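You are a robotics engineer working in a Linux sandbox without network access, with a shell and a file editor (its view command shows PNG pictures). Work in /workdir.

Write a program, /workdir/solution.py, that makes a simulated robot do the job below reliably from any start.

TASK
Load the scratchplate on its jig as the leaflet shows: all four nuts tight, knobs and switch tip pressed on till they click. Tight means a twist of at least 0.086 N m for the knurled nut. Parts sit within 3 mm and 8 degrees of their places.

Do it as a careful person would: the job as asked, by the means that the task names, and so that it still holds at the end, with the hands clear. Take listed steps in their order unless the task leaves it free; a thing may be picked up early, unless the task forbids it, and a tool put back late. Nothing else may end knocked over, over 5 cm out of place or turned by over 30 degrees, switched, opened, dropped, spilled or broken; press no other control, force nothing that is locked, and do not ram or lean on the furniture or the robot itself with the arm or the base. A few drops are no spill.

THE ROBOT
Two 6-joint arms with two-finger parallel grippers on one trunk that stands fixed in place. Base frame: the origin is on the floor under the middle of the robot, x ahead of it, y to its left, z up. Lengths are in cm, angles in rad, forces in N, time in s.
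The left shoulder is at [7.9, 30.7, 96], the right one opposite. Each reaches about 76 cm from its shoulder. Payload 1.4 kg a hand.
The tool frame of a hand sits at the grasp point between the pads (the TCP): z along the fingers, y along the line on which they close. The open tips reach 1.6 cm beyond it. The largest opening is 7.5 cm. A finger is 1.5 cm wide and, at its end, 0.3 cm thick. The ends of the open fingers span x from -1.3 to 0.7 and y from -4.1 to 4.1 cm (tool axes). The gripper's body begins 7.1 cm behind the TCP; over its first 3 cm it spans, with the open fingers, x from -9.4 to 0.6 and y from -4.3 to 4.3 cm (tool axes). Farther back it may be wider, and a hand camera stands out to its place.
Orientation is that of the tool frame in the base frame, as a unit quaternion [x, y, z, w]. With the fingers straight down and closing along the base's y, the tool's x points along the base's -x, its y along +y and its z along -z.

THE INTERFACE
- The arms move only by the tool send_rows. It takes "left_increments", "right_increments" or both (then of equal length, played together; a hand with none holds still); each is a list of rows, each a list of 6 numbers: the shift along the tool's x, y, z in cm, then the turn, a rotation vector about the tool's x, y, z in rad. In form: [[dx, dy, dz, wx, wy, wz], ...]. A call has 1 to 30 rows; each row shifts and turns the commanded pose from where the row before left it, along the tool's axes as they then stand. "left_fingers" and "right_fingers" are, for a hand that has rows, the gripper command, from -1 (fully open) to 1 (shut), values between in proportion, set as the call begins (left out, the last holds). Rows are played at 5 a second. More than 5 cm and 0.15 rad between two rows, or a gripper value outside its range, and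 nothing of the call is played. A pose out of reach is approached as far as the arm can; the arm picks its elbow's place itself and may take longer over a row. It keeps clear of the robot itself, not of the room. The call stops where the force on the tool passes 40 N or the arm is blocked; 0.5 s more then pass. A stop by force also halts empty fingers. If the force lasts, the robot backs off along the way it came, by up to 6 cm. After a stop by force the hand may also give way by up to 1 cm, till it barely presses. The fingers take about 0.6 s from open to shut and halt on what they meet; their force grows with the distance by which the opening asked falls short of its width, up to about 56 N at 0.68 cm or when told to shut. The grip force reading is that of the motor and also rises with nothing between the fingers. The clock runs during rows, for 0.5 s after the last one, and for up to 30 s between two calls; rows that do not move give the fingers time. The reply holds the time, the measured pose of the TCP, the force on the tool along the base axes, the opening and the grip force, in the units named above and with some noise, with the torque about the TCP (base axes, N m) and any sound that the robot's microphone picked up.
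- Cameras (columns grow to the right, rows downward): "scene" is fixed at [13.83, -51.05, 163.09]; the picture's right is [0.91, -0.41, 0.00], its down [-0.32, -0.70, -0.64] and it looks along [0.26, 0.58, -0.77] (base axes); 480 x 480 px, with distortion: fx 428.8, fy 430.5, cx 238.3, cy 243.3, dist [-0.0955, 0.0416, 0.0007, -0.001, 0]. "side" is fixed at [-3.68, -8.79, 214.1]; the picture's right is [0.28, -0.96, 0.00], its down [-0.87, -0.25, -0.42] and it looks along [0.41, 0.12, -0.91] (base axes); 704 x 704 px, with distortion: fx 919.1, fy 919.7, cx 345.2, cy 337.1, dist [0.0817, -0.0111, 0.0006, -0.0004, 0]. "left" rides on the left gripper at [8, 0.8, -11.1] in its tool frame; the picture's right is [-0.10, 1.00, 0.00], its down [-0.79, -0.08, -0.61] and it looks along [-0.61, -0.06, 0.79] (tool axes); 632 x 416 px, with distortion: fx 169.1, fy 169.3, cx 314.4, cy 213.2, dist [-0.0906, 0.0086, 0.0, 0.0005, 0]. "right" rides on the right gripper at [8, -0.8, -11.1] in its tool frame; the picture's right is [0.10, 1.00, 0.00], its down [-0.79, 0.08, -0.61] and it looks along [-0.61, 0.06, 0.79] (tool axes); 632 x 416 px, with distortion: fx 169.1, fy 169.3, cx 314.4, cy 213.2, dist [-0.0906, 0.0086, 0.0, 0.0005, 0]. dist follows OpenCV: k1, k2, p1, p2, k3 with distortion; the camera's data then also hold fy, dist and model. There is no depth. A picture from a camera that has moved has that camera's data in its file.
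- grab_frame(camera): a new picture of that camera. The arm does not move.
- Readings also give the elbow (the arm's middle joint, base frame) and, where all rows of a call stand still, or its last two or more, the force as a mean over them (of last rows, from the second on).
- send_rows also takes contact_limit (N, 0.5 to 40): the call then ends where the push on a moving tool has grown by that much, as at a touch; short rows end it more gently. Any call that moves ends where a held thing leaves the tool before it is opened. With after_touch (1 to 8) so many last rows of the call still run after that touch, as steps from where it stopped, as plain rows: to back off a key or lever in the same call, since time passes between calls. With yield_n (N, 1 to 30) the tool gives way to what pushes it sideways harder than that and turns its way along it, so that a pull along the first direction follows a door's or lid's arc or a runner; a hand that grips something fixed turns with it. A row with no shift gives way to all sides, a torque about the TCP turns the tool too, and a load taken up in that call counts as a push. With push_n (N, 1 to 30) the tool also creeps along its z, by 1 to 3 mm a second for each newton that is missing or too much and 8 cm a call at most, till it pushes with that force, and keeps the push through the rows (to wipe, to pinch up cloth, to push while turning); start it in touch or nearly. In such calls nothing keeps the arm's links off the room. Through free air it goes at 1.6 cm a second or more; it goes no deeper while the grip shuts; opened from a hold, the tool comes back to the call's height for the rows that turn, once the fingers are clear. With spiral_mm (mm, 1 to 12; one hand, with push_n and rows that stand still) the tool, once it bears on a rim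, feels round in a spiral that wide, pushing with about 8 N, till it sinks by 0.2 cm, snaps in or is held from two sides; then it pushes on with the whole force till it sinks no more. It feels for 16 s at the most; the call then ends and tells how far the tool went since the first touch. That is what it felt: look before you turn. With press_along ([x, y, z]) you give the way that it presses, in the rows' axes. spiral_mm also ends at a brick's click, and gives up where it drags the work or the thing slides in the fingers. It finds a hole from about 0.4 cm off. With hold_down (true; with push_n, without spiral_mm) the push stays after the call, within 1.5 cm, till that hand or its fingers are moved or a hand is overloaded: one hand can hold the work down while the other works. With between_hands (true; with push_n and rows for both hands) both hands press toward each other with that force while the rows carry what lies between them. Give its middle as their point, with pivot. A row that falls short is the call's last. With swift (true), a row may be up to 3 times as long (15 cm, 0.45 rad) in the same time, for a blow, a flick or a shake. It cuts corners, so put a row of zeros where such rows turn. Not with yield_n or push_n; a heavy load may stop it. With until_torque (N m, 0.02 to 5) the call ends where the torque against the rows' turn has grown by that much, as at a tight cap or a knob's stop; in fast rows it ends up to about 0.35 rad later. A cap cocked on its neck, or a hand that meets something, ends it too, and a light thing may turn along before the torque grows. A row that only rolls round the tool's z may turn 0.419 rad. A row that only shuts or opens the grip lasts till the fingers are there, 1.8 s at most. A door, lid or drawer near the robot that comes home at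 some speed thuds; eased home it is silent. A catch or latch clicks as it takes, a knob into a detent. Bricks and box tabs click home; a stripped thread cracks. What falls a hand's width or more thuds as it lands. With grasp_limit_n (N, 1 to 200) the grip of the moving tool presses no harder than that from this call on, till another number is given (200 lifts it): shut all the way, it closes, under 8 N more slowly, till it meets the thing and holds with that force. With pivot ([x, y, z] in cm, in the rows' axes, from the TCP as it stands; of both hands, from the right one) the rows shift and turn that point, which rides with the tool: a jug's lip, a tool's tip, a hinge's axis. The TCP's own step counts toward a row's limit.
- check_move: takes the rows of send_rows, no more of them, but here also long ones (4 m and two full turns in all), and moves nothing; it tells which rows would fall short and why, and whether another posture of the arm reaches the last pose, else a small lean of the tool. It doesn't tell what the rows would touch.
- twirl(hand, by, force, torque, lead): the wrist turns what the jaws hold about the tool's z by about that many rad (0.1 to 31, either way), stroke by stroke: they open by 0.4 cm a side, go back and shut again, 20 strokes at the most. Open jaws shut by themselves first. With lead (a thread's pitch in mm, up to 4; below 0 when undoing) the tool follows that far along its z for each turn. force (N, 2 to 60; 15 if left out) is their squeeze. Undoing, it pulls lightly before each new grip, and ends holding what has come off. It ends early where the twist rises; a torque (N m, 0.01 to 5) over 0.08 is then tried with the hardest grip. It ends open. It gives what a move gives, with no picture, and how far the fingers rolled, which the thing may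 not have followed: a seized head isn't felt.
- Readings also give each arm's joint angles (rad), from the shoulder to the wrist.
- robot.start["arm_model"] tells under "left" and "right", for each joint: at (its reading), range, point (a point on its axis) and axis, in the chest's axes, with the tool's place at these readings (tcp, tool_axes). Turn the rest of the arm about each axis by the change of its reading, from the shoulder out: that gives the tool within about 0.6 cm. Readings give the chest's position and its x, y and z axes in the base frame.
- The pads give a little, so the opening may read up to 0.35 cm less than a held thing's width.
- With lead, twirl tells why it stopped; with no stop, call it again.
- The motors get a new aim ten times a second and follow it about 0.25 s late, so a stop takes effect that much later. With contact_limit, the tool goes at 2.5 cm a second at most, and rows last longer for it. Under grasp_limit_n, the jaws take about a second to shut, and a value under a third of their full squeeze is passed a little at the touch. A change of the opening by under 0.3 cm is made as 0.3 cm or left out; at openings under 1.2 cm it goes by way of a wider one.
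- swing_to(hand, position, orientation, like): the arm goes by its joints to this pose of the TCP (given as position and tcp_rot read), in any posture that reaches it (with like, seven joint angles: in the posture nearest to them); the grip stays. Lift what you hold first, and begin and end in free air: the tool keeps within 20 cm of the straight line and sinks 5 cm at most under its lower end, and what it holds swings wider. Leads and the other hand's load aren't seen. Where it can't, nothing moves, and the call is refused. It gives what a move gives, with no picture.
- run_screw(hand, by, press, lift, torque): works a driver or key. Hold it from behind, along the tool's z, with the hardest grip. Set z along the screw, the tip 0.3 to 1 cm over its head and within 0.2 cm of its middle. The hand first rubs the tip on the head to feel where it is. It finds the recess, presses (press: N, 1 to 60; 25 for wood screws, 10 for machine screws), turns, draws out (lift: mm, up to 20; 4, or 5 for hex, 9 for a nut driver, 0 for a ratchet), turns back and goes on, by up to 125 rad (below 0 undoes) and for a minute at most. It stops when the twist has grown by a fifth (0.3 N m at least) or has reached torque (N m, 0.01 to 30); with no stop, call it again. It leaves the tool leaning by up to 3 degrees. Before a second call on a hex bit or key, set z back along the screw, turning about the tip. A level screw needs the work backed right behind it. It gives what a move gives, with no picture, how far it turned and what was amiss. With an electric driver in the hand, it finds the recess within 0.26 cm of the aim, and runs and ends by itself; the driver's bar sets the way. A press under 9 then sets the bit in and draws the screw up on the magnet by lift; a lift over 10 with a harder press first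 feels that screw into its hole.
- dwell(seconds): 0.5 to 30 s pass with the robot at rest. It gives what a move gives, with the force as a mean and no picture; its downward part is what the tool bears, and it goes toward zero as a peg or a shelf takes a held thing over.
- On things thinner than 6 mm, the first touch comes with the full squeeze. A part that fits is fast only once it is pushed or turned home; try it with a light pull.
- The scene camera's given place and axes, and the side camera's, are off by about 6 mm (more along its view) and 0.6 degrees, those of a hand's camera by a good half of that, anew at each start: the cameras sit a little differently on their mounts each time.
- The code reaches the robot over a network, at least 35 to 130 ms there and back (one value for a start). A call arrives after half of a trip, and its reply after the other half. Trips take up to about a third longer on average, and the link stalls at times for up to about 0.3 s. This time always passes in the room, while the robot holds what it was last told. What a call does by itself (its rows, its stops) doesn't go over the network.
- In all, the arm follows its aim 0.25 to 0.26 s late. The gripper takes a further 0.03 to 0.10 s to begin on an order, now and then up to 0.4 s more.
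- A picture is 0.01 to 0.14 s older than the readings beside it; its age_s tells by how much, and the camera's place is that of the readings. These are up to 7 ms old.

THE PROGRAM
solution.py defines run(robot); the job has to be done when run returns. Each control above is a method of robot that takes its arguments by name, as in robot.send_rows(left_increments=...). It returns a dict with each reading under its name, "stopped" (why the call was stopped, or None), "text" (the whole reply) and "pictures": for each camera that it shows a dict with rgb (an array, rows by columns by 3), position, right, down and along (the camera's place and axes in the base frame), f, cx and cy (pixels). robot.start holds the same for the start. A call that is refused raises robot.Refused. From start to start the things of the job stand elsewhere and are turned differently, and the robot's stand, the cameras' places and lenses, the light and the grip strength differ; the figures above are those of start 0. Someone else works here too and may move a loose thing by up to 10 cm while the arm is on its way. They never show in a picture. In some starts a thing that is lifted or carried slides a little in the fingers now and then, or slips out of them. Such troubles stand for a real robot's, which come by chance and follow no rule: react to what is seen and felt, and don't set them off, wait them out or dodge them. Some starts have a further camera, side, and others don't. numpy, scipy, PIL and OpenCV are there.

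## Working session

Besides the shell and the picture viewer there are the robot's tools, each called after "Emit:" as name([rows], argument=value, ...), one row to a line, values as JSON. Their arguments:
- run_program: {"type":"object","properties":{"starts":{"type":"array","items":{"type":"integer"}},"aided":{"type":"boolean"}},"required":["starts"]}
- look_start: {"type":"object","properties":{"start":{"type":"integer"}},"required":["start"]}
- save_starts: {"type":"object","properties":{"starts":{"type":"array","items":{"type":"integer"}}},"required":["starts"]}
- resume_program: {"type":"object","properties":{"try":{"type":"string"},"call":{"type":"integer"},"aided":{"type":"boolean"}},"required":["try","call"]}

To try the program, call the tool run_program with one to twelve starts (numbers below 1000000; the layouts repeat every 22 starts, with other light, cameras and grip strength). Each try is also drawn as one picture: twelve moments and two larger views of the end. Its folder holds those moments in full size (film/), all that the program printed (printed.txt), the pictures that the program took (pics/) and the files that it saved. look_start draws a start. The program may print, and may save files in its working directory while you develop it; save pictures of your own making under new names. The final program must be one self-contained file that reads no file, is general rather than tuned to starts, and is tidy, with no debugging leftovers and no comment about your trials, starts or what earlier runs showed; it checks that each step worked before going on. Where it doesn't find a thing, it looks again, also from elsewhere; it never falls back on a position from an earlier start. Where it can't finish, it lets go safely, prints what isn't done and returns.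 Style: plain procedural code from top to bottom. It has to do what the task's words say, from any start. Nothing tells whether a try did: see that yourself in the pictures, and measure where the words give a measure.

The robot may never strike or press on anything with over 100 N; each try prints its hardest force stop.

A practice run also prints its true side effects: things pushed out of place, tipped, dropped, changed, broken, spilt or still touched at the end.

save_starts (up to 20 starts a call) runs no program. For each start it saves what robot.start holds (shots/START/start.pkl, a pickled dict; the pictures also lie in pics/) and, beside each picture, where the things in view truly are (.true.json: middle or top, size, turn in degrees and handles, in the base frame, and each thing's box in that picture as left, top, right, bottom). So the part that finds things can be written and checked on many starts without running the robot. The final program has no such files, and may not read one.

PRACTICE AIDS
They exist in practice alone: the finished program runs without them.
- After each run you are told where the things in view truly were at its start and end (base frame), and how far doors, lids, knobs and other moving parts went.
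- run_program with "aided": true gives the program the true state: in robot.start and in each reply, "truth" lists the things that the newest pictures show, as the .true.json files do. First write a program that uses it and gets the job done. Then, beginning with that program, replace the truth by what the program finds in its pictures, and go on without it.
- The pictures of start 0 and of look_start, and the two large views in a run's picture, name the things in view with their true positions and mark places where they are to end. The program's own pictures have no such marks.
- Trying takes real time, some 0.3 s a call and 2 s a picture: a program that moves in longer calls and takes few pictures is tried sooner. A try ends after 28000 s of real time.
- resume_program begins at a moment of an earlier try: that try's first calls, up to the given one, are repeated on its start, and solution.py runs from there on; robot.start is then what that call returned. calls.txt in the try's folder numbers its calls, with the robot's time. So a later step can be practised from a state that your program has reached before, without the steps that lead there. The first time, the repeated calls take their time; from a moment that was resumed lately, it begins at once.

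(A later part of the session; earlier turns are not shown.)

```bash
cd /workdir; cat src/e_hands.py
```

```text
# ------------------------------------------------------------------ survey

LOOKOUTS = {"left": [(-8, 6), (-19, 9), (-19, -6), (-19, -22), (-19, -38), (-6, -32), (-4, -14)],
            "right": [(-14, -20), (-6, -22), (-6, -38), (-20, -40), (-20, -26)]}


def lookout(hand, spot, height=13.0):
    """A pose within reach that has the hand's camera as nearly as may be over a spot."""
    heading = outward(hand, spot)
    back, lean = (grid.ravel() for grid in np.meshgrid(np.arange(0, 40, 2.0), (-0.3, -0.15, 0, 0.15, 0.3), indexing="ij"))
    poses = hand_pose((0, 0, height), heading, lean)
    way = np.array(spot) - np.outer(back, [np.cos(heading), np.sin(heading)]) - apply(poses, (8, 0, -11))[:, :2]
    poses = shift(*way.T) @ poses
    return poses[np.argmax(arm_room(hand, poses) > 0.1)]


def vantage(hand, point, bearing):
    """A free pose from which the hand's camera sees a point closely and slantwise from a bearing, or None."""
    heading, lean, slant, distance = (grid.ravel() for grid in np.meshgrid(
        np.arange(24) * np.pi / 12, np.arange(-0.3, 1.0, 0.15), (0.6, 0.75, 0.9), (13.0, 15.0, 17.0, 20.0, 23.0), indexing="ij"))
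    way = np.stack([np.cos(bearing) * np.cos(slant), np.sin(bearing) * np.cos(slant), np.sin(slant)], -1)
    cameras = hand_pose((0, 0, 0), heading, lean) @ state[hand]["mount"]
    cameras[:, :3, 3] = point + way * distance[:, None]
    poses, (right, down, along) = cameras @ inv(state[hand]["mount"]), apply(inv(cameras), point).T
    framed = (abs(right) < 1.45 * along) & (down > -0.95 * along) & (down < 0.25 * abs(right) - 0.12 * along)
    maps = height_maps()
    scores = merit(hand, raised(poses, -0.7), FULL_OPENING, maps) - 0.25 * distance - 2 * slant
    scores[~framed | (clearance(raised(poses, -0.8), FULL_OPENING, maps) < 3)] = -np.inf
    return poses[np.argmax(scores)] if np.isfinite(scores.max()) else None


def take_turn(hand):
    """Get the other arm out of the way. The right one is calibrated when it is first needed."""
    park("right" if hand == "left" else "left")
    if hand == "right" and not state[hand]["practised"]:
        state[hand]["practised"] = True
        look_round(hand, LOOKOUTS[hand][:2])
        practise(hand)


def view_from(hand, pose, opening=FULL_OPENING):
    """A list with the view from a pose; it is empty if the arm does not get there."""
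    try:
        travel(hand, pose, opening, settled=False)
    except Blocked:
        back_off()
        return []
    return [look(hand)]


def look_round(hand, spots, height=13.0):
    """Views from over some spots."""
    take_turn(hand)
    return [view for spot in spots for view in view_from(hand, lookout(hand, spot, height))]


def practise(hand):
    """Views of the jig in varied postures, which teach the arm its errors."""
    views = []
    for corner, heading, opening in (((-2, -4, 8), -0.5, 5.0), ((2, 4, 8), 0.4, 3.5), ((-12, -8, 9), 0.7, 7.5),
                                     ((-14, 2, 9), -0.9, 6.0), ((-16, -14, 9), 1.3, 7.5)):
        pose = easiest(hand, corner, heading)
        if arm_room(hand, pose[None])[0] > 0.1:
            views += view_from(hand, pose, opening)
    return views


def of_kind(kind, placed=None):
    return [part for part in state["parts"] if part["kind"] == kind and placed in (None, part["placed"])]


def add_missing(views, least, region=BENCH_REGION):
    """Add the parts that the views show and that are not known yet; True if none is missing then."""
    for kind, count in COUNTS.items():
        missing = count - len(of_kind(kind))
        if missing:
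            state["parts"] += [part for score, part in identify(views, kind, state["parts"], region)[:missing] if score > least]
    return all(len(of_kind(kind)) == count for kind, count in COUNTS.items())


def survey():
    """Find the jig, calibrate the left arm on it, and find the parts and the room round them."""
    park("right")
    find_jig()
    look("left")
    views = look_round("left", LOOKOUTS["left"]) + practise("left")
    if not add_missing(views, 1.25):
        views += look_round("left", [(2, 10), (4, -16), (-14, 14)], 10.0) + look_round("right", LOOKOUTS["right"])
        add_missing(views, 0.9)
    map_room(views)


def views_round(point):
    """Close views of a point from two sides."""
    views = []
    for hand in SIDE:
        for aside in (0.8, -0.8, 0.0, 1.5, -1.5, 2.4, -2.4):
            pose = vantage(hand, point, outward(hand, point) + np.pi + aside) if len(views) < 2 else None
            if pose is not None:
                take_turn(hand)
                views += view_from(hand, pose)
    return views


def check_places(part, views, checked, bias):
    """Look closely at the likeliest places of a part; add to the checked ones how well it fits there, and in what pose."""
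    kind, near, fits = part["kind"], part["pose"][:2, 3], []

    def fitted(views, point):
        fit, pose = fit_stance(views, kind, point, surroundings(dict(pose=shift(point))), bias)
        return fit - np.interp(norm(point[:2] - near), (12, 25), (0, 0.15)), pose

    for point in blots(views, kind, near, 5):
        fits.append(fitted(nearest_views(views, shift(point), 3), point))
        note("  blot", centre_of(kind, fits[-1][1]), fits[-1][0], fits[-1][1][2, 2])
    for fit, pose in sorted(fits, key=lambda one: -one[0])[:3]:
        point = centre_of(kind, pose)
        if fit > 0.45 and all(norm(point - centre_of(kind, other)) > 1.0 for _, other in checked):
            state["parts"].append(dict(kind=kind, pose=pose, placed=False))
            close = views_round(point)
            state["parts"].pop()
            fit, pose = fitted(close + nearest_views(views, pose, 3 - len(close)), point)
            checked.append((fit * bool(close), right_way_up(close, kind, pose) if kind in HOLES and bias < 0.3 else pose))
            note("  close", centre_of(kind, pose), fit, checked[-1][1][2, 2], len(close), tr(dict(kind=kind, pose=pose)))
            if fit > 0.9:
                return


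def seek(part, fallen=False):
    """Look for a part that is not where it was thought to be: near there first, then all over the bench."""
    state["parts"] = [one for one in state["parts"] if one is not part]
    kind, (x, y), views, checked = part["kind"], part["pose"][:2, 3], [], []
    bias = 0.04 if fallen or not upright(part) else 0.3
    for hand, spots, least in (("left", [(max(x - 6, -24), min(y + 3, 9)), (max(x - 8, -24), y - 8)], 0.7),
                               ("left", LOOKOUTS["left"], 0.55), ("right", LOOKOUTS["right"], 0.45)):
        views += look_round(hand, spots)
        found = [] if kind in COATS and kind != "nut" else [
            (score / 2, one["pose"]) for score, one in identify(views, kind, state["parts"], BENCH_REGION)[:1]]
        if kind == "plate":
            guesses = [raised(resting(kind, *place), 1.0) for _, *place in candidates(views, kind, BENCH_REGION, 2)]
            found = [(fit + 0.15, pose) for pose, fit in (fallen_plate(views[-6:], guess) for guess in guesses)]
        if kind in COATS and not (found and found[0][0] > least and not fallen):
            check_places(part, views, checked, bias)
        fit, pose = max(found + checked, key=lambda one: one[0], default=(0, None))
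        if fit > least:
            part.update(pose=pose, views=[])
            state["parts"].append(part)
            return
    raise Trouble("the %s was not found" % kind)


def inspect_tip(tip):
    """Find from two sides how the switch tip lies or stands, and which of its ends is open; False if that fails."""
    tip["views"] = []
    for _ in range(3):
        middle, axis = apply(tip["pose"], (0, 0, 0.78)), tip["pose"][:3, 2]
        along = np.arctan2(axis[1], axis[0]) if abs(axis[2]) < 0.8 else outward("left", middle) + 0.75 * np.pi
        views, ends = [], []
        for hand, quarters in (("left", (0, 2)), ("right", (0, 2)), ("left", (1, 3)), ("right", (1, 3))):
            for quarter in quarters if hand == "left" or not ends or quarters[0] else ():
                pose = vantage(hand, middle, along + quarter * np.pi / 2) if len(views) < 2 else None
                if pose is not None and quarter not in ends:
                    take_turn(hand)
                    views += view_from(hand, pose)
                    ends = (ends + [quarter])[:len(views)]
        if len(views) < 2:
            seek(tip)
            return False
        tip["pose"], miss = fit_tip(views, tip["pose"])
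        middle, axis = apply(tip["pose"], (0, 0, 0.78)), tip["pose"][:3, 2]
        rays = [view["pose"][:3, 3] - middle for view in views]
        end_on = [hollowness(view, middle, axis, 1.56, 0.84) for view, ray in zip(views, rays) if abs(ray @ axis) > 0.48 * norm(ray)]
        note("tip", ends, miss, apply(tip["pose"], (0, 0, 0.78)), axis, end_on)
        if miss < 0.3 and end_on:
            if sum(end * (hollow - 0.085) for hollow, end in end_on) > 0:
                tip["pose"] = tip["pose"] @ shift(0, 0, 1.56) @ turn(0, np.pi)
            tip["views"] = views
            return True
        if miss > 0.6:
            seek(tip)
    return False


# ---------------------------------------------------------- pick and place

SQUEEZE = {"cap": 20, "pickup": 30, "plate": 55, "nut": 30, "switch": 30}


def height_of(part):
    return points_of(part["kind"], part["pose"])[:, 2].max()


def surroundings(part):
    """The solids that may hide a part."""
    near = [one for one in state["parts"] if norm(one["pose"][:2, 3] - part["pose"][:2, 3]) < 16]
    return solids(near, part) + [JIG_BODY["planes"]]


def level_frame(tool, point):
    """Level axes at a point, with y along the line on which the fingers close."""
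    return flat(point[0], point[1], np.arctan2(tool[1, 1], tool[0, 1]) - np.pi / 2, point[2])


def between_pads(view):
    return level_frame(view["tool"], apply(view["tool"], (0, 0, 1)))


def find_again(part, view):
    """Correct a loose part's pose by a close view; False if the part has to be planned for anew."""
    kind, before = part["kind"], part["pose"]
    if kind == "tip":
        found, miss = fit_tip(part["views"] + [view] * 3, before)
        seen = miss < 0.35 and found[:3, 2] @ before[:3, 2] > 0.9
        note("  tip", miss, to_six(inv(before) @ found))
    else:
        found, edges, colours = pin_down([view], kind, before, 0.7, surroundings(part))
        seen = edges > 0.45 if kind == "plate" else edges + colours > 0.6
        note("  fit", edges, colours, to_six(inv(before) @ found), agree())
    part["doubted"] = not seen and not part.get("doubted")
    if part["doubted"]:
        inspect_tip(part) if kind == "tip" else seek(part, "home" in part or "misses" in part)
    if not seen:
        return not part["doubted"]
    part["pose"] = found
    return norm(found[:3, 3] - before[:3, 3]) < 0.5


def pick(part, plan):
    """Take a part as planned. False if it stood elsewhere or was missed; its pose is then found anew."""
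    hand, kind = plan["hand"], part["kind"]
    take_turn(hand)
    tool = part["pose"] @ plan["approach"]
    above = height_of(part) + 0.9 - corner_of(tool)[2]
    travel(hand, raised(tool, above), plan["opening"])
    note("pick", kind, hand, hand_angles(tool))
    if not find_again(part, look(hand)):
        return False
    found = part["pose"]
    tool = found @ plan["approach"]
    move(hand, raised(tool, above - 0.3), tool, step=0.7, shake=6)
    blocked = lag(hand)[2] < -0.3
    width = 0.0 if blocked else fingers(hand, 0, SQUEEZE.get(kind, 45))
    note("  lag", lag(hand), "width", width, plan["width"], reading(hand, "finger_force"), tr(part))
    crosswise = kind == "switch" and upright(part) and min(width, plan["width"]) > 1.35 and (width > 1.59) != (plan["width"] > 1.6)
    if crosswise or not -0.45 < width - plan["width"] < 0.2:
        fingers(hand, plan["opening"])
        move(hand, raised(tool, above))
        part.update(pose=found @ turn(2, crosswise * np.pi / 2), views=[], misses=part.get("misses", 0) + 1)
        if part["misses"] % 2 == 0 and not crosswise:
            seek(part, True)
        if blocked and part["misses"] > 1:
            raise barring(hand, tool, "the hand was held up on its way down")
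        return False
    state[hand]["held"] = part
    if kind == "nut" and 1.0 < found[2, 3] < 2.0:
        state["parts"].append(dict(kind="peg", pose=shift(*found[:2, 3]), placed=True))
    part.update(grip=inv(where(hand)) @ found, planned=inv(plan["grip"]), width=width, placed=False, views=[], home=found)
    view = look(hand, steady=False)
    guess = view["tool"] @ inv(plan["grip"])
    if np.allclose(plan["grip"][:3, :3], plan["approach"][:3, :3]):
        guess = raised(guess, found[2, 3] - guess[2, 3])
        guess[:3, :3] = found[:3, :3]
        along = level_frame(view["tool"], found[:3, 3])[:3, 0]
        guess[:3, 3] += along * ((found[:3, 3] - guess[:3, 3]) @ along)
    if kind != "tip":
        spread = np.array([0.15, 0.04, 0.03, 0.005, 0.01, 0.04 * (kind not in ROUND)])
        guess = fit_pose([view], SHAPES[kind], guess, spread, surroundings(part), between_pads(view))[0]
    part["grip"] = inv(view["tool"]) @ guess
    note("  held", to_six(part["grip"] @ plan["grip"]), agree())
    carry(hand, view["tool"])
    points = shown_edges(view, SHAPES[kind], part["pose"], surroundings(part))[:, 0]
    part["looks"] = (points, grain_round(view, part["pose"][None], points)) if len(points) > 10 else None
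    return True


def familiarity(view, part, poses):
    """For each of some poses: how much a view shows the held part there as it looked when it was taken."""
    if part["looks"] is None:
        return np.zeros(len(poses))
    points, grain = part["looks"]
    return (grain_round(view, poses, points) * grain).sum((1, 2, 3)) / ((grain ** 2).sum() + 1)


def slid(hand, view):
    """Find the held part's place in the fingers anew; True if it has slid too far to be put in like that."""
    part = state[hand]["held"]
    if reading(hand, "gripper_width") < min(part["width"] - 0.4, 0.3):
        raise Dropped(hand)
    shape, others, frame = SHAPES[part["kind"]], surroundings(part), between_pads(view)
    if part["kind"] == "plate":
        before, (part["pose"], fit) = part["pose"], fit_plate([view], part["pose"], frame)
        part["grip"] = inv(view["tool"]) @ part["pose"]
        note("  plate slid?", fit, to_six(inv(before) @ part["pose"]), tr(part))
        return fit < 0.4 or norm(to_six(inv(before) @ part["pose"]) * [1, 1, 1, 5, 5, 5]) > 0.9
    sinkings = np.arange(0, 0.6, 0.04)
    scores = familiarity(view, part, raised(part["pose"], -sinkings))
    if scores.max() > max(0.6, scores[0] + 0.03):
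        part["pose"] = raised(part["pose"], -sinkings[np.argmax(scores)])
        part["grip"] = inv(view["tool"]) @ part["pose"]
    x, z = (grid.ravel() for grid in np.meshgrid(np.linspace(-0.24, 0.24, 5), np.linspace(-0.24, 0.24, 5)))

    def search(forth, up, pitch):
        poses = frame @ shift(forth + x, 0, up + z) @ turn(1, pitch) @ inv(frame) @ part["pose"]
        scores = (familiarity(view, part, poses) + (part["kind"] != "tip") * edge_scores([view], shape, poses, others)
                  - 0.12 * abs(forth + x) - 0.04 * abs(up + z) - 0.2 * abs(pitch))
        return poses[np.argmax(scores)], scores.max()

    before = search(0, 0, 0)[1]
    found, after = max((search(forth, up, pitch) for forth in (-1.2, -0.6, 0, 0.6, 1.2) for up in (-1.2, -0.6, 0, 0.6)
                        for pitch in (-0.45, -0.3, -0.18, -0.09, 0, 0.09, 0.18, 0.3, 0.45)), key=lambda fit: fit[1])
    note("  slid?", scores[0], scores.max(), sinkings[np.argmax(scores)], before, after, to_six(inv(frame) @ found @ inv(part["pose"]) @ frame)[::2], part["pose"][:3, 3], tr(part))
    if after < before + 0.18:
        return False
    part.update(pose=found, grip=inv(view["tool"]) @ found)
    return True


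def misfit(part, target):
    """How far a part is from a target sideways, and how far it is turned."""
    off = to_six(inv(target) @ part["pose"])
    return norm(off[:2]), abs(off[5]) * (part["kind"] not in ROUND)


def align(hand, target, within=0.07):
    """Bring the held part to a pose in free air, by the picture."""
    part = state[hand]["held"]
    for _ in range(3):
        settle(hand, target @ inv(part["grip"]), within=0.06, tries=2)
        look(hand)
        note("  align", to_six(inv(target) @ part["pose"]), agree())
        aside, turned = misfit(part, target)
        if aside < within and turned < 0.01:
            break


def descend(hand, pose, wiggle=0.04):
    """Go slowly down to a pose, circling a little on the way."""
    start = state[hand]["aim"]
    way = to_six(inv(start) @ pose)
    count = 3 + int(6 * norm(way[:3]))
    path = [shift(wiggle * np.cos(k), wiggle * np.sin(k)) @ start @ to_pose(way * k / count) for k in range(1, count)]
    return glide(hand, path + [pose])


def let_go(hand, gap=0.3):
    """Take the pressure off, open a little and go up clear of the part."""
    part = state[hand]["held"]
    move(hand, where(hand), shake=4)
    fingers(hand, part["width"] + 0.2 + 2 * gap)
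    state[hand]["held"] = None
    here = state[hand]["aim"]
    move(hand, raised(here, height_of(part) + 0.9 - corner_of(here)[2]), step=0.8, rest=1)


def set_down(hand, pose):
    """Let the held part down at a pose on the bench."""
    part = state[hand]["held"]
    kind = part["kind"]
    travel(hand, raised(pose, 0.6) @ inv(part["grip"]))
    if slid(hand, look(hand)):
        descend(hand, raised(state[hand]["aim"], points_of(kind, pose)[:, 2].min() - points_of(kind, part["pose"])[:, 2].min() - 0.15))
    else:
        descend(hand, raised(pose, -0.1) @ inv(part["grip"]))
    carry(hand, where(hand))
    let_go(hand)
    middle = points_of(kind, part["pose"]).mean(0)
    if pose[2, 2] > 0.8:
        pose = flat(0, 0, yaw_of(pose), REST_HEIGHTS[kind] if kind == "plate" else support(middle))
    part["pose"] = shift(*(middle - points_of(kind, pose).mean(0))[:2]) @ pose


def put_aside(hand):
    """Put the held part down to take it anew: on a bare place, or else where it was taken from."""
    part = state[hand]["held"]
    kind, maps, home = part["kind"], height_maps(part), part["home"]
    level = grounded(kind, shift(*-home[:2, 3]) @ home, 0.3 * (kind == "nut"))
    poses = np.vstack([home[None]] + ([] if kind == "plate" else free_places(kind, level, maps)))
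    tools = poses @ inv(part["planned"])
    angles = np.array([hand_angles(tool)[0] - outward(hand, tool[:3, 3]) for tool in tools])
    scores = merit(hand, tools, part["width"] + 0.8, maps) - 0.04 * np.linalg.norm(poses[:, :2, 3] - HANDY, axis=1)
    scores[0] = -20
    set_down(hand, poses[np.argmax(scores - 0.3 * abs(wrap(angles)))])


def stroke(part, plan):
    """Set the shut fingers on a part, drag it or tip it over as planned, and look where it has got to."""
    hand, path = plan["hand"], np.vstack([np.zeros((3, 3)), plan["path"]])
    take_turn(hand)
    travel(hand, raised(part["pose"] @ plan["approach"], 1.3), 0.0)
    note("stroke", part["kind"], hand, hand_angles(state[hand]["aim"]), path[-1], tr(part))
    if find_again(part, look(hand)):
        tool, part["drags"] = part["pose"] @ plan["approach"], part.get("drags", 0) + 1
        settle(hand, raised(tool, 0.6), within=0.08)
        depth = min(0.2 + 0.2 * part["drags"], 0.4 if part["kind"] == "tip" else 0.8)
        glide(hand, shift(path) @ tool, np.minimum(0.15 * np.arange(len(path)), depth), 0.5)
        note("  stroked", lag(hand)[:3])
        move(hand, raised(state[hand]["aim"], 2.0 - path[-1, 2]), step=0.6)
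        part["pose"] = shift(*path[-1, :2]) @ part["pose"]
        seek(part)
        note("  now", centre_of(part["kind"], part["pose"]), part["pose"][:3, 2], tr(part))


def bring(part, target, put):
    """Take a part to its place, where put(hand, target) fits it, and cope with what goes wrong on the way."""
    stuck = 0
    for hand in SIDE:
        state[hand]["barred"] = []
    for _ in range(18):
        try:
            for hand in SIDE:
                if state[hand]["held"]:
                    put_aside(hand)
            if not any(one is part for one in state["parts"]):
                seek(part, True)
            made_out = part["kind"] != "tip" or part["views"] or inspect_tip(part)
            plan = plan_next(part, target) if made_out else plan_drag(part)
            note("plan", part["kind"], plan.get("hand"), plan.get("final"), plan["merit"])
            if not np.isfinite(plan["merit"]):
                stuck += 1
                if stuck > 2:
                    raise Trouble("no way was found to take the " + part["kind"])
                for hand in SIDE:
                    state[hand]["barred"] = []
                seek(part)
            elif "path" in plan:
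                stroke(part, plan)
            elif not pick(part, plan):
                continue
            elif not plan["final"]:
                set_down(plan["hand"], plan["target"])
                if part["kind"] in COATS and part["home"][2, 2] < 0.8:
                    seek(part, True)
            elif put(plan["hand"], plan["target"]):
                part["placed"] = True
                return
        except Dropped as dropped:
            hand = dropped.args[0]
            carry(hand, where(hand))
            note("DROPPED", part["kind"], part["pose"][:3, 3], tr(part))
            state[hand]["held"] = None
            state["parts"] = [one for one in state["parts"] if one is not part]
        except Blocked as blocked:
            note("BLOCKED", blocked)
            back_off()
    raise Trouble("the %s could not be put in its place" % part["kind"])
```

```bash
cd /workdir; cat src/f_job.py src/g_fasten.py src/h_run.py
```

```text
# ------------------------------------------------------------- loose fits

# For each kind: the height of its underside when seated and when it first meets what takes it,
# and how far to turn it to and fro when it does not go in.
SEATS = {"pickup": (2.2, 2.6, 0.012), "cap": (2.47, 4.1, 0.012), "switch": (1.03, 2.6, 0.04), "pot": (2.12, 2.6, 0.06),
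         "jack": (1.4, 2.6, 0.04)}
HOLE_GRID = np.stack(np.meshgrid(*[np.linspace(-0.48, 0.48, 25)] * 2, indexing="ij"), -1)


def come_over(hand, hover):
    """Carry the held part to a pose just over its place; False if it has slid in the fingers."""
    travel(hand, raised(hover, 1.1) @ inv(state[hand]["held"]["grip"]))
    if slid(hand, look(hand)):
        return False
    align(hand, hover)
    return True


def next_spot(tries, heading=0.0):
    """Where to aim for a hole, from its supposed place, after tries that missed: pairs of the aim and the spot touched.

    The place is least sure along the heading, which is the way that the camera looks."""
    chance = (1 + ((HOLE_GRID @ turn(2, heading)[:2, :2]) ** 2 / (0.11, 0.055)).sum(-1)) ** -3
    for _, touched in tries:
        chance = chance * (1 - 0.85 * np.exp(-((HOLE_GRID - touched[:2]) ** 2).sum(-1) / 0.013))
    likeliest = HOLE_GRID.reshape(-1, 2)[np.argmax(cv2.GaussianBlur(chance, (0, 0), 1.5))]
    return likeliest - sum((touched[:2] - aim for aim, touched in tries[-4:]), np.zeros(2)) / (len(tries[-4:]) + 1.5)


def peck(hand, tool, lift, depth):
    """Lift the hand, come down at a pose and press lightly there."""
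    path = [raised(state[hand]["aim"], lift + 0.12), raised(tool, lift), raised(tool, lift)] if lift else []
    path += [raised(tool, z) for z in (0.2, 0.05, -0.12, -0.12, -0.12)]
    glide(hand, path, [0] * (len(path) - 2) + [depth / 2, depth], 0.5)
    carry(hand, where(hand))


def lower(hand, target, rim, twist=0.0):
    """Bring the held part past the rim at which it may catch, down to a target; False if it does not get there."""
    part, tries = state[hand]["held"], []
    drop = rim - target[2, 3]
    on_rim, hover = raised(target, drop), raised(target, drop + 0.2)
    if not come_over(hand, hover):
        return False
    lifted = True
    for attempt in range(18):
        aim, yaw = next_spot(tries, hand_angles(state[hand]["aim"])[0]), twist * min(attempt / 3, 2) * np.sin(2.4 * attempt)
        peck(hand, shift(*aim) @ on_rim @ turn(2, yaw) @ inv(part["grip"]), 0 if lifted else 0.35, 0.3)
        touched = part["pose"][:3, 3] - on_rim[:3, 3]
        note("    peck", aim, yaw, touched)
        entered = touched[2] < max([-0.21] + [spot[2] - 0.25 for _, spot in tries])
        tries.append((aim, touched))
        if entered:
            descend(hand, shift(*touched[:2]) @ raised(target, -0.15) @ turn(2, yaw) @ inv(part["grip"]), 0.06)
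            look(hand, steady=False)
            note("  down", to_six(inv(target) @ part["pose"]), agree(), tr(part))
            if part["pose"][2, 3] < target[2, 3] + min(0.32, 0.62 * drop) and misfit(part, target)[0] < 0.5:
                return True
        lifted = entered or attempt % 6 == 5
        if lifted:
            move(hand, raised(hover, 0.2) @ inv(part["grip"]), step=0.4, rest=2)
            if slid(hand, look(hand)):
                return False
            align(hand, hover)
    return False


def insert(hand, target):
    """Lower the held part into its pocket, or a cap over its pickup, and let go."""
    part = state[hand]["held"]
    if not lower(hand, target, *SEATS[part["kind"]][1:]):
        return False
    let_go(hand)
    part["pose"] = target
    note("  seated", tr(part))
    return True


def easiest_part(kind, target):
    """The loose part of a kind that is easiest to bring to a target. If none is known, it is looked for."""
    loose = of_kind(kind, False) or [dict(kind=kind, pose=shift(*HANDY), placed=False)]
    return max(loose, key=lambda part: plan_move(part, target)["merit"]) if len(loose) > 1 else loose[0]


def load(kind, target, put):
    """Put a part of a kind in one of its places."""
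    bring(easiest_part(kind, target), target, put)


# --------------------------------------------------------------- the plate

PLATE_TOP = 3.85
BUSHING_TOPS = (4.32, 4.32, 4.32, 4.45)
HOLE_MIDDLES = np.c_[STUDS + SLOTS, np.zeros(7)]


def tilted(height):
    """The plate's pose at a height over the studs, with its far side raised so that the fingers stay clear of the caps."""
    return shift(-4.8, 0, height + 0.12) @ turn(1, -0.11) @ shift(4.8, 0, -0.12)


def held_plate(hand, steady=True):
    """Look where the held plate is; returns how well its edges fit and where its stud holes are."""
    plate, view = state[hand]["held"], look(hand, steady)
    plate["pose"], fit = fit_plate([view], plate["pose"], between_pads(view))
    plate["grip"] = inv(view["tool"]) @ plate["pose"]
    holes = apply(plate["pose"], HOLE_MIDDLES[:4] + [0, 0, 0.12]) - HOLE_MIDDLES[:4] - [0, 0, 0.12]
    note("  plate", fit, holes.mean(0), holes[:, 2], to_six(plate["pose"])[3:], agree(), tr(plate))
    return fit, holes


def plate_is_handy(hand):
    """Whether the hand can bring the plate down, as it now lies in the fingers."""
    plate = state[hand]["held"]
    return np.isfinite(merit(hand, (tilted(4.6) @ inv(plate["grip"]))[None], plate["width"], height_maps(plate))[0])


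def thread_plate(hand):
    """Lower the held plate over the shafts; False if it has slid too far in the fingers."""
    plate = state[hand]["held"]
    travel(hand, tilted(6.7) @ inv(plate["grip"]))
    for _ in range(14):
        fit, holes = held_plate(hand)
        aside, highest = np.linalg.norm(holes[:, :2], axis=1).max(), holes[:3, 2].max()
        if fit < 0.42 or not plate_is_handy(hand):
            return False
        if highest < 5.5 and aside < 0.35:
            return True
        if 6.0 < highest < 6.45 and aside < 0.11:
            descend(hand, tilted(5.1) @ inv(plate["grip"]), 0.02)
        else:
            settle(hand, raised(state[hand]["aim"], max(0, 6.2 - highest)), tilted(6.2) @ inv(plate["grip"]),
                   step=0.5, within=0.06, tries=2)
    return False


def hook_plate(hand):
    """Peck with the threaded plate till its holes have passed the rims of the bushings."""
    plate, tries = state[hand]["held"], []
    settle(hand, tilted(4.7) @ inv(plate["grip"]), step=0.3, within=0.07, tries=2)
    held_plate(hand)
    for _ in range(24):
        aim = np.clip(next_spot(tries), -0.25, 0.25)
        tool = shift(*aim) @ tilted(4.32) @ inv(plate["grip"])
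        glide(hand, [raised(state[hand]["aim"], 0.6)] * bool(tries) + [raised(tool, z) for z in (0.35, 0.35, 0.2, 0.1)]
              + [shift(0.05 * np.cos(2 * k), 0.05 * np.sin(2 * k), -0.05 * k) @ tool for k in range(7)] + [raised(tool, -0.35)], 0.0, 0.5)
        fit, holes = held_plate(hand, False)
        note("    peck", aim)
        if (holes[:, 2] < np.array(BUSHING_TOPS) - 0.13).all() or fit < 0.42 or not plate_is_handy(hand):
            return
        tries.append((aim, holes.mean(0)))


def fingertips_on(hand, point):
    """The most upright pose in which the open fingers stand on the plate to both sides of a point."""
    leans = np.arange(0.1, 0.95, 0.05)
    poses = hand_pose(point, 0.0, leans)
    return poses[np.argmax(merit(hand, raised(poses, 0.1), 4.9, height_maps(of_kind("plate")[0])) - leans)]


def knead(hand, plate, spot, size, phase):
    """Press lightly on the plate with the fingertips, and drag it to and fro through its place in ever other directions."""
    touch = apply(plate["pose"], [*spot, 0.25])
    tool = fingertips_on(hand, [*spot, touch[2]])
    on_plate = shift(*(touch[:2] - spot)) @ tool
    travel(hand, raised(on_plate, 0.5))
    glide(hand, [raised(on_plate, 0.2), on_plate, on_plate, on_plate, tool, tool], [0, 0, 0.2, 0.3, 0.3, 0.3], 0.5)
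    steps = np.arange(1, 25)
    ways, angles = size * np.sin(steps * np.pi / 4), phase + 0.14 * steps
    glide(hand, shift(ways * np.cos(angles), ways * np.sin(angles)) @ tool, 0.3 - 0.12 * np.sin(steps * np.pi / 2) ** 2, 0.5)
    note("    knead", spot, size, corner_of(where(hand))[2] - touch[2], lag(hand)[:3])
    if corner_of(where(hand))[2] < touch[2] - 0.17:
        descend(hand, raised(tool, PLATE_TOP - 0.3 - touch[2]), 0.1)
    move(hand, raised(tool, 0.7), step=0.4)


def lay_plate(hand, _):
    """Put the plate on, and work it down over the bushings and the caps with the fingertips."""
    plate, target = state[hand]["held"], shift(0, 0, POST_TOP)
    if not thread_plate(hand):
        return False
    hook_plate(hand)
    let_go(hand)
    plate["pose"] = raised(target, 0.35)
    state["ground"] = np.maximum(state["ground"], np.float32(1.3) * state["stand"])
    for attempt in range(14):
        try:
            travel(hand, fingertips_on(hand, (-4.0, 0, 7.2)), 4.9)
            view = look(hand)
            guess, fit = threaded_plate(view)
            note("  laid", fit, apply(guess, HOLE_MIDDLES)[:, 2] - POST_TOP, tr(plate))
            if fit > 0.28 and apply(guess, HOLE_MIDDLES)[:, 2].max() < POST_TOP + 0.25:
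                plate["pose"] = target
                return True
            guess = guess if fit > 0.28 else plate["pose"]
            found, fit = fit_plate([view], guess, guess)
            plate["pose"] = found if fit > 0.45 else raised(target, 0.5)
            rises = apply(plate["pose"], HOLE_MIDDLES)[:, 2] - POST_TOP
            note("  edges", fit, to_six(inv(target) @ plate["pose"]), rises)
            spots = [(-4.5, 0), (-4.3, -4.8)] if rises[:4].max() > 0.55 and attempt % 4 < 3 else [(-2.4, 2.0), (2.5, 2.0), (-2.4, -3.6)]
            knead(hand, plate, np.array(spots[attempt % len(spots)]), (0.25, 0.4, 0.55)[attempt % 3], 1.3 * attempt)
        except Blocked:
            back_off()
    raise Trouble("the plate does not go down")


# ---------------------------------------------------- nuts, knobs and tip

SHAFT_TOPS = (5.96, 5.72, 5.72)
THREAD_TOP = 4.28
PITCH = 0.075
NUT_TWIST = 0.13
NUT_PRESS = 10.0
NUT_OPENING = 2.4


def stud_at(target):
    return int(np.argmin([norm(target[:2, 3] - stud) for stud in STUDS]))


def free_arc(hand, stud, tool, maps):
    """The first and last heading of the widest clockwise arc round a stud that a tool pose about the origin can follow."""
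    headings = outward(hand, stud) + np.arange(1.8, -1.81, -0.1)
    poses = flat(*stud, headings) @ tool
    elbows = inverse(hand, read_pose(hand, poses))[0][:, 2]
    free = (arm_room(hand, poses) > 0.1) & (elbows > 0.72) & (clearance(raised(poses, 0.15), NUT_OPENING + 0.3, maps) > 0)
    runs = [run for run in np.split(np.arange(len(free)), np.flatnonzero(np.diff(free)) + 1) if free[run[0]]]
    run = max(runs, key=len, default=[18])
    spare = max(0, len(run) - 25) // 2
    return headings[run[spare]], headings[run[-1 - spare]]


def nut_arc(hand, stud):
    """A tool pose about the origin for turning a nut, as upright as the reach allows, and the ends of its arc."""
    maps, options = height_maps(), []
    for lean in np.arange(0.1, 0.8, 0.05):
        tool = pad_pose(lean, PLATE_TOP + 0.02, PLATE_TOP + 0.4)
        first, last = free_arc(hand, stud, tool, maps)
        options.append((np.log(first - last + 0.01) - 2.5 * lean, tool, first, last))
    _, tool, first, last = max(options, key=lambda option: option[0])
    if first - last < 0.3:
        raise Trouble("a nut is out of reach")
    return tool, first, last


def swing(hand, stud, tool, heading, step, wait, shake=0, depth=0.0, **options):
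    """Turn the hand round a stud to a heading, by step a row and after some rows of waiting; returns how far it got.

    With a depth it presses down meanwhile, so that the part under the nut is not lifted out of its pocket."""
    arm = state[hand]
    start = heading + wrap(hand_angles(arm["aim"])[0] - heading)
    headings = np.r_[[start] * wait, np.linspace(start, heading, int(abs(heading - start) / step) + 2)[1:]]
    poses = flat(*stud, headings) @ tool
    reads = list(pressing(hand, commands(hand, poses), depth * (np.arange(len(poses)) >= wait)))
    if step < 0.15:
        reads = fine_steps(hand, arm["command"], reads)
    arm["aim"] = poses[-1]
    play(hand, reads + (shaken(hand, reads[-1], shake, 0.6) if shake else []), swift=step > 0.15, **options)
    return abs(wrap(hand_angles(arm["aim"])[0] - start))


def has_nut(hand):
    return abs(reading(hand, "gripper_width") - 1.48) < 0.2


def run_down(hand, stud, tool, first, last, height):
    """Run a nut nearly down from a height, in quick strokes with a light grip; False if the fingers keep missing it."""
    misses, depth = 0, NUT_PRESS * give(hand, measured(hand))[1]
    note("    depth", depth)
    while height > PLATE_TOP + 0.05 and misses < 3:
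        level = raised(tool, max(0.08, height - PLATE_TOP - 0.2))
        angle = swing(hand, stud, level, last, 0.3, 1, depth=depth, opening=1.25, grasp_limit_n=200)
        misses = 0 if has_nut(hand) else misses + 1
        height -= has_nut(hand) * angle * PITCH / (2 * np.pi)
        swing(hand, stud, level, first, 0.3, 1, 3, opening=NUT_OPENING)
        learn(hand, 0.4)
    return misses < 3


def tighten(hand, stud, tool, first, last, firm):
    """Turn a nut on with a hard grip. firm counts how often the twist has passed what is asked for; two is enough."""
    misses = 0
    for _ in range(20):
        swing(hand, stud, tool, max(last, first - (0.5 if firm else 1.0)), 0.14, 4, depth=0.3,
              opening=0, grasp_limit_n=50, until_torque=NUT_TWIST)
        resists = "torque" in (state["reply"]["stopped"] or "") or reading(hand, "wrist_torque")[2] > NUT_TWIST + 0.1
        firm, misses = (firm + resists, 0) if has_nut(hand) else (firm, misses + 1)
        note("    tighten", abs(wrap(hand_angles(state[hand]["aim"])[0] - first)), resists, reading(hand, "gripper_width"), reading(hand, "wrist_torque")[2], lag(hand)[:3])
        if firm > 1 or misses > 1:
            break
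        swing(hand, stud, raised(tool, 0.04), first, 0.28, 3, 4, opening=NUT_OPENING, grasp_limit_n=200)
        note("    back", lag(hand)[:3], state[hand]["lead"][:3])
        if norm(lag(hand)[:3]) > 0.45:
            break
        learn(hand, 0.3)
    fingers(hand, NUT_OPENING, rows=4)
    return firm


def nut_height(hand, nut, stud):
    """How high on its stud the nut is seen, and how well its edges fit there."""
    view = look(hand)
    pose, fit = max((search_pose([view], SHAPES["nut"], nudges(shift(*stud, z), 0.05, 3), surroundings(nut))
                     for z in np.arange(PLATE_TOP - 0.1, 4.6, 0.05)), key=lambda found: found[1])
    note("  nut at", pose[2, 3], fit, agree(), tr(nut))
    return pose[2, 3], fit


def set_on_bushing(hand, target):
    """Bring the held nut down on its bushing, over the shaft where there is one."""
    index = stud_at(target)
    if index < len(SHAFT_TOPS):
        return lower(hand, target, SHAFT_TOPS[index])
    if not come_over(hand, raised(target, 0.35)):
        return False
    return descend(hand, raised(target, -0.15) @ inv(state[hand]["held"]["grip"]), 0.02)


def screw_on(hand, target):
    """Set the held nut on its bushing, start it, run it down and tighten it."""
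    nut, index = state[hand]["held"], stud_at(target)
    stud, top = STUDS[index], BUSHING_TOPS[index]
    tool = inv(nut["grip"])
    tool = turn(2, -hand_angles(tool)[0]) @ shift(0, 0, top) @ tool
    first, last = free_arc(hand, stud, tool, height_maps(nut))
    if first > last:
        target = flat(*stud, yaw_of(turn(2, first) @ tool @ nut["grip"]), top)
    if not set_on_bushing(hand, target):
        return False
    if first > last:
        swing(hand, stud, raised(tool, -0.15), last, 0.12, 0)
    let_go(hand)
    nut["pose"], height, firm = target, THREAD_TOP, 0
    for _ in range(6):
        try:
            tool, first, last = nut_arc(hand, stud)
            note("  arc", hand_angles(tool), first, last)
            start = flat(*stud, first) @ tool
            travel(hand, raised(start, 1.6), NUT_OPENING)
            look(hand)
            settle(hand, raised(start, 0.3), within=0.08)
            if run_down(hand, stud, tool, first, last, height):
                firm = tighten(hand, stud, tool, first, last, firm)
            move(hand, raised(state[hand]["aim"], 1.6), step=0.6, rest=2)
        except Blocked:
            fingers(hand, NUT_OPENING)
            back_off()
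            continue
        height, fit = nut_height(hand, nut, stud)
        if firm > 1:
            nut["pose"] = shift(*stud, PLATE_TOP)
            return True
        if fit < 0.2:
            state["parts"] = [part for part in state["parts"] if part is not nut]
            return False
    raise Trouble("a nut does not get tight")


def clicked():
    return any("snap" in sound or "click" in sound for sound in state["heard"])


def press_on(hand, target):
    """Put the held knob or tip on its shaft and press, harder and harder, till it clicks."""
    part, state["heard"] = state[hand]["held"], []
    if not lower(hand, target, SHAFT_TOPS[stud_at(target)]) and not clicked():
        return False
    start, rise = where(hand), give(hand, measured(hand))[1]
    for force in range(5, 36, 3):
        carry(hand, where(hand))
        if clicked() or misfit(part, target)[0] > 0.7:
            break
        glide(hand, [raised(start, corner_of(where(hand))[2] - corner_of(start)[2])] * 2, force * rise, 0.4)
        note("    press", force, where(hand)[:3, 3] - start[:3, 3], part["pose"][2, 3], reading(hand, "ft_force"))
    if not clicked():
        move(hand, where(hand), raised(where(hand), 2.0), step=0.5)
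        return False
    let_go(hand)
    part["pose"] = raised(target, -0.1)
    note("  pressed on", tr(part))
    return True


# ----------------------------------------------------------------- the job

# The leaflet's steps in their order: the kind of part, the pose to bring it to, and how it is fitted there.
STEPS = ([(kind, shift(*slot, SEATS[kind][0]), insert) for kind in ("pickup", "cap") for slot in SLOTS]
         + [(kind, shift(*STUDS[k], SEATS[kind][0]), insert) for kind, k in (("pot", 1), ("pot", 2), ("jack", 3), ("switch", 0))]
         + [("plate", tilted(4.1), lay_plate)]
         + [("nut", shift(*stud, top), screw_on) for stud, top in zip(STUDS, BUSHING_TOPS)]
         + [(kind, shift(*STUDS[k], height), press_on) for kind, k, height in (("tip", 0, 5.5), ("knob", 1, 4.6), ("knob", 2, 4.6))])


def withdraw():
    """Put down what is still held, and take both arms away."""
    for hand in SIDE:
        for action in ([put_aside] if state[hand]["held"] else []) + [park]:
            try:
                action(hand)
            except (Trouble, state["robot"].Refused):
                if state[hand]["held"]:
                    fingers(hand, state[hand]["held"]["width"] + 1.0)
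                    state[hand]["held"] = None
                back_off()


def run(robot):
    begin(robot)
    done = 0
    try:
        survey()
        for step in STEPS:
            load(*step)
            done += 1
            checkpoint(step[0])
        print("The scratchplate is loaded.")
    except (Trouble, robot.Refused) as trouble:
        print("Stopped because %s. Not done: %s." % (trouble, ", ".join(step[0] for step in STEPS[done:])))
    withdraw()
```

```bash
cd /workdir; cat dev/w67.py; cat dev/x4.py; cat dev/hooks.py; sed -n 283,300p src/d_plan.py
```

```text
exec(open('dev/off.py').read())
state.clear();state.update(pickle.load(open(sys.argv[1],'rb')))
tip=of_kind('tip')[0]; allp=state['parts']
rim=edge_points(SHAPES['cap'][0]['outline'],0,0.3)[:,0]
for parts in ([tip],allp):
  state['parts']=parts
  maps=height_maps(tip)
  res=[]
  for gx in (-2.6,-3.0):
   for rel in (0.7,0.8,0.9,1.0):
    G=shift(gx,0)@pad_pose(rel,0.6,1.3)
    yaw,tilt,roll=(g.ravel() for g in np.meshgrid(np.arange(0,0.71,0.05),np.arange(-0.05,0.31,0.05),np.arange(-0.6,0.11,0.05),indexing='ij'))
    T=flat(13.5,-13.53,yaw)@shift(1.2,0)@turn(1,tilt)@turn(0,roll)@shift(-3.49,0)
    P=np.einsum('kij,nj->kni',T[:,:3,:3],rim)+T[:,None,:3,3]
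    dz=0.05-P[...,2].min(1); T=shift(0,0,dz)@T; P[...,2]+=dz[:,None]
    apex=apply(T,(3.49,0,0))[:,2]
    free=(maps[0][cells(P)]<P[...,2]).all(1)
    r=arm_room('left',T@G); c=clearance(T@G,1.84,maps)
    ok=free&(c>0)
    o=[]
    for lim in (0.3,0.4,0.5,0.6):
        s=np.where(ok&(apex<lim),r,-9);k=np.argmax(s)
        o.append('r%.2f y%.2f t%.2f b%.2f c%d'%(s[k],yaw[k],tilt[k],roll[k],c[k]))
    print(len(parts),gx,rel,' | '.join(o))
def main(robot):
    resume(robot,'035_start41/ck42.pkl',42);LIMIT[1]=900
    tip=of_kind('tip')[0];tip['pose']=resting('tip',13.5,-13.53,0.02)
    hand='left'
    def T(h,b,off): return hand_pose(centre_of('tip',tip['pose'])+off,h,0,b)@shift(0.45,0.28*np.sign(b))
    for off,b,depth in (((-0.1,0,.42),0.78,1.0),((1.0,0,.15),0.8,0.0)):
        travel(hand,raised(T(-2.15,b,off),1.3),0.0);v=look(hand);find_again(tip,v);note('tip',centre_of('tip',tip['pose']),v['agree'])
        tool=T(-2.15,b,off);note('room',arm_room(hand,tool[None]));settle(hand,raised(tool,0.6),within=0.08)
        glide(hand,[tool]*4,np.linspace(0,depth,4),0.5);v=look(hand,False);note('depth',lag(hand),corner_of(v['tool']),reading(hand,'ft_force'),v['agree'])
        for k in range(1,5):
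            glide(hand,shift(np.outer(np.linspace(k-1,k,4)*0.4,(-0.94,-0.34,0)))@tool,depth,0.5);v=look(hand,False);note('drag',k,lag(hand),corner_of(v['tool']),reading(hand,'ft_force'))
        move(hand,raised(state[hand]['aim'],2.0),step=0.6);v=look(hand);tip['pose']=fit_tip([v],tip['pose'])[0];note('now',centre_of('tip',tip['pose']),tip['pose'][:3,2])


import pickle as _pk, time as _time
LIMIT=[3300,620];_LOG=open('views.pks','wb');cv2.setNumThreads(1);_OUT=open('out.txt','w');_T0=_time.time();_CALLS=[0]
np.set_printoptions(precision=3,suppress=True,linewidth=200)
def note(*w):
    print(f"[{_CALLS[0]} {state['reply']['time_s']:.0f}s]",*[round(x,3) if isinstance(x,float) else x for x in w],file=_OUT,flush=True)
class _Spy:
    def __init__(s,r): s.r=r;s.start=r.start;s.Refused=r.Refused
    def __getattr__(s,n):
        f=getattr(s.r,n)
        def g(**k):
            x=f(**k);_CALLS[0]+=1
            if x.get('time_s',0)>LIMIT[0] or x.get('time_s',0)>state.get('ck_t',0)+LIMIT[1]: raise RuntimeError('dev time limit')
            if n!='grab_frame':
                L=[l for l in x['text'].split('\n') if not l.startswith(('time_s','left_','right_','chest','left joints','right joints','stops so far'))]
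                if L and n!='check_move': note('  TEXT',n,' | '.join(L)[:600])
            if 'truth' in x and x['truth']: state['truth']=x['truth']
            return x
        return g
_look0=look
def look(*a,**k):
    v=_look0(*a,**k);v['call']=_CALLS[0];v['mount']=state[v['hand']]['mount'];v['bench']=state['bench'];v['truth']=state.get('truth')
    _pk.dump(dict({k:x for k,x in v.items() if k not in('soft','tones','grain','tints','solids','shell')},parts=[dict(p,views=[]) for p in state['parts']],held=[p is state[v['hand']]['held'] for p in state['parts']]),_LOG);_LOG.flush();return v
def save():
    for p in state['parts']: p['views']=[]
    _pk.dump({k:v for k,v in state.items() if k not in('robot',)},open('state.pkl','wb'))
    import resource;note('real',_time.time()-_T0,'cpu',_time.process_time(),'rss',resource.getrusage(0).ru_maxrss//1024)
def truth(name):
    return [inv(state['bench'])@flat(t['centre'][0],t['centre'][1],rad(t['yaw']),74) for t in state['robot'].start['truth'] if name in t['name']]
main=run
def run(robot):
    import traceback
    try: main(_Spy(robot))
    except Exception: print(traceback.format_exc()[-150:]);note(traceback.format_exc())
    save()
def tr(part):
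    kind=part['kind'];T=[t for t in state.get('truth',[]) if {'pickup':'coil','pot':'potent','tip':'tip','switch':'toggle'}.get(kind,kind) in t['name']]
    if not T: return None
    n=[t['centre'] for t in state['robot'].start['truth'] if 'nut' in t['name']]
    B=state['bench']
    if abs(yaw_of(B))<0.1 and len(n)==4: B=shift(n[0][0]+20.7,max(c[1] for c in n)+19.4,74)
    t=min(T,key=lambda t:norm(apply(inv(B),t['centre'])[:2]-part['pose'][:2,3]))
    return 'T',apply(inv(B),t['centre'])[:2].round(2).tolist(),t['yaw'],t['tilt'],np.round(np.array(t['foot_top_z'])-74,2).tolist()
def checkpoint(w=''):
    state['ck_t']=state['reply']['time_s']
    _pk.dump(dict({k:v for k,v in state.items() if k not in('robot','reply')},parts=[dict(p,views=[]) for p in state['parts']]),open('ck%d.pkl'%_CALLS[0],'wb'));note('CK',w,state['left']['lead'])
def resume(robot,path,call):
    state.clear();state.update(_pk.load(open('/workdir/runs/'+path,'rb')));state.update(robot=robot,reply=robot.start,ck_t=robot.start['time_s']);_CALLS[0]=call
    for h in SIDE: state[h].setdefault('doubt',9.0);state[h].setdefault('barred',[]);state[h].setdefault('practised',bool(state[h]['sights']))
    for p in state['parts']: p.setdefault('views',[])
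_track0=track_jig;_AG=[None]
def track_jig(*a,**k):
    r=_track0(*a,**k);_AG[0]=r[2:];return r
def agree(): return _AG[0]

def grips(kind, tight):
    """Ways to hold a kind: tool poses in its frame, widths and merits. tight adds poorer ones for narrow places."""
    offsets = [(0, 0)] + [(-0.33, 0), (0.3, 0), (0, 0.35), (-0.33, 0.35)] * tight
    rows = [(flat(x, y, heading) @ shift(forth, 0, up) @ pad_pose(lean, floor, contact), width,
             -worse - 0.8 * abs(lean - 0.15) - 2 * (abs(forth) + up) - 40 * max(0, lean - 0.72) ** 2 * (kind == "plate"))
            for x, y, floor, contact, width, headings, worse in GRIPS[kind] for forth, up in offsets if up < contact - floor
            for lean in LEANS for heading in headings]
    return [np.array(column) for column in zip(*rows)]


def merits(hand, poses, openings, maps):
    scores = np.zeros(len(poses))
    for opening in np.unique(openings):
        scores[openings == opening] = merit(hand, poses[openings == opening], min(opening, FULL_OPENING), maps)
    return scores
```

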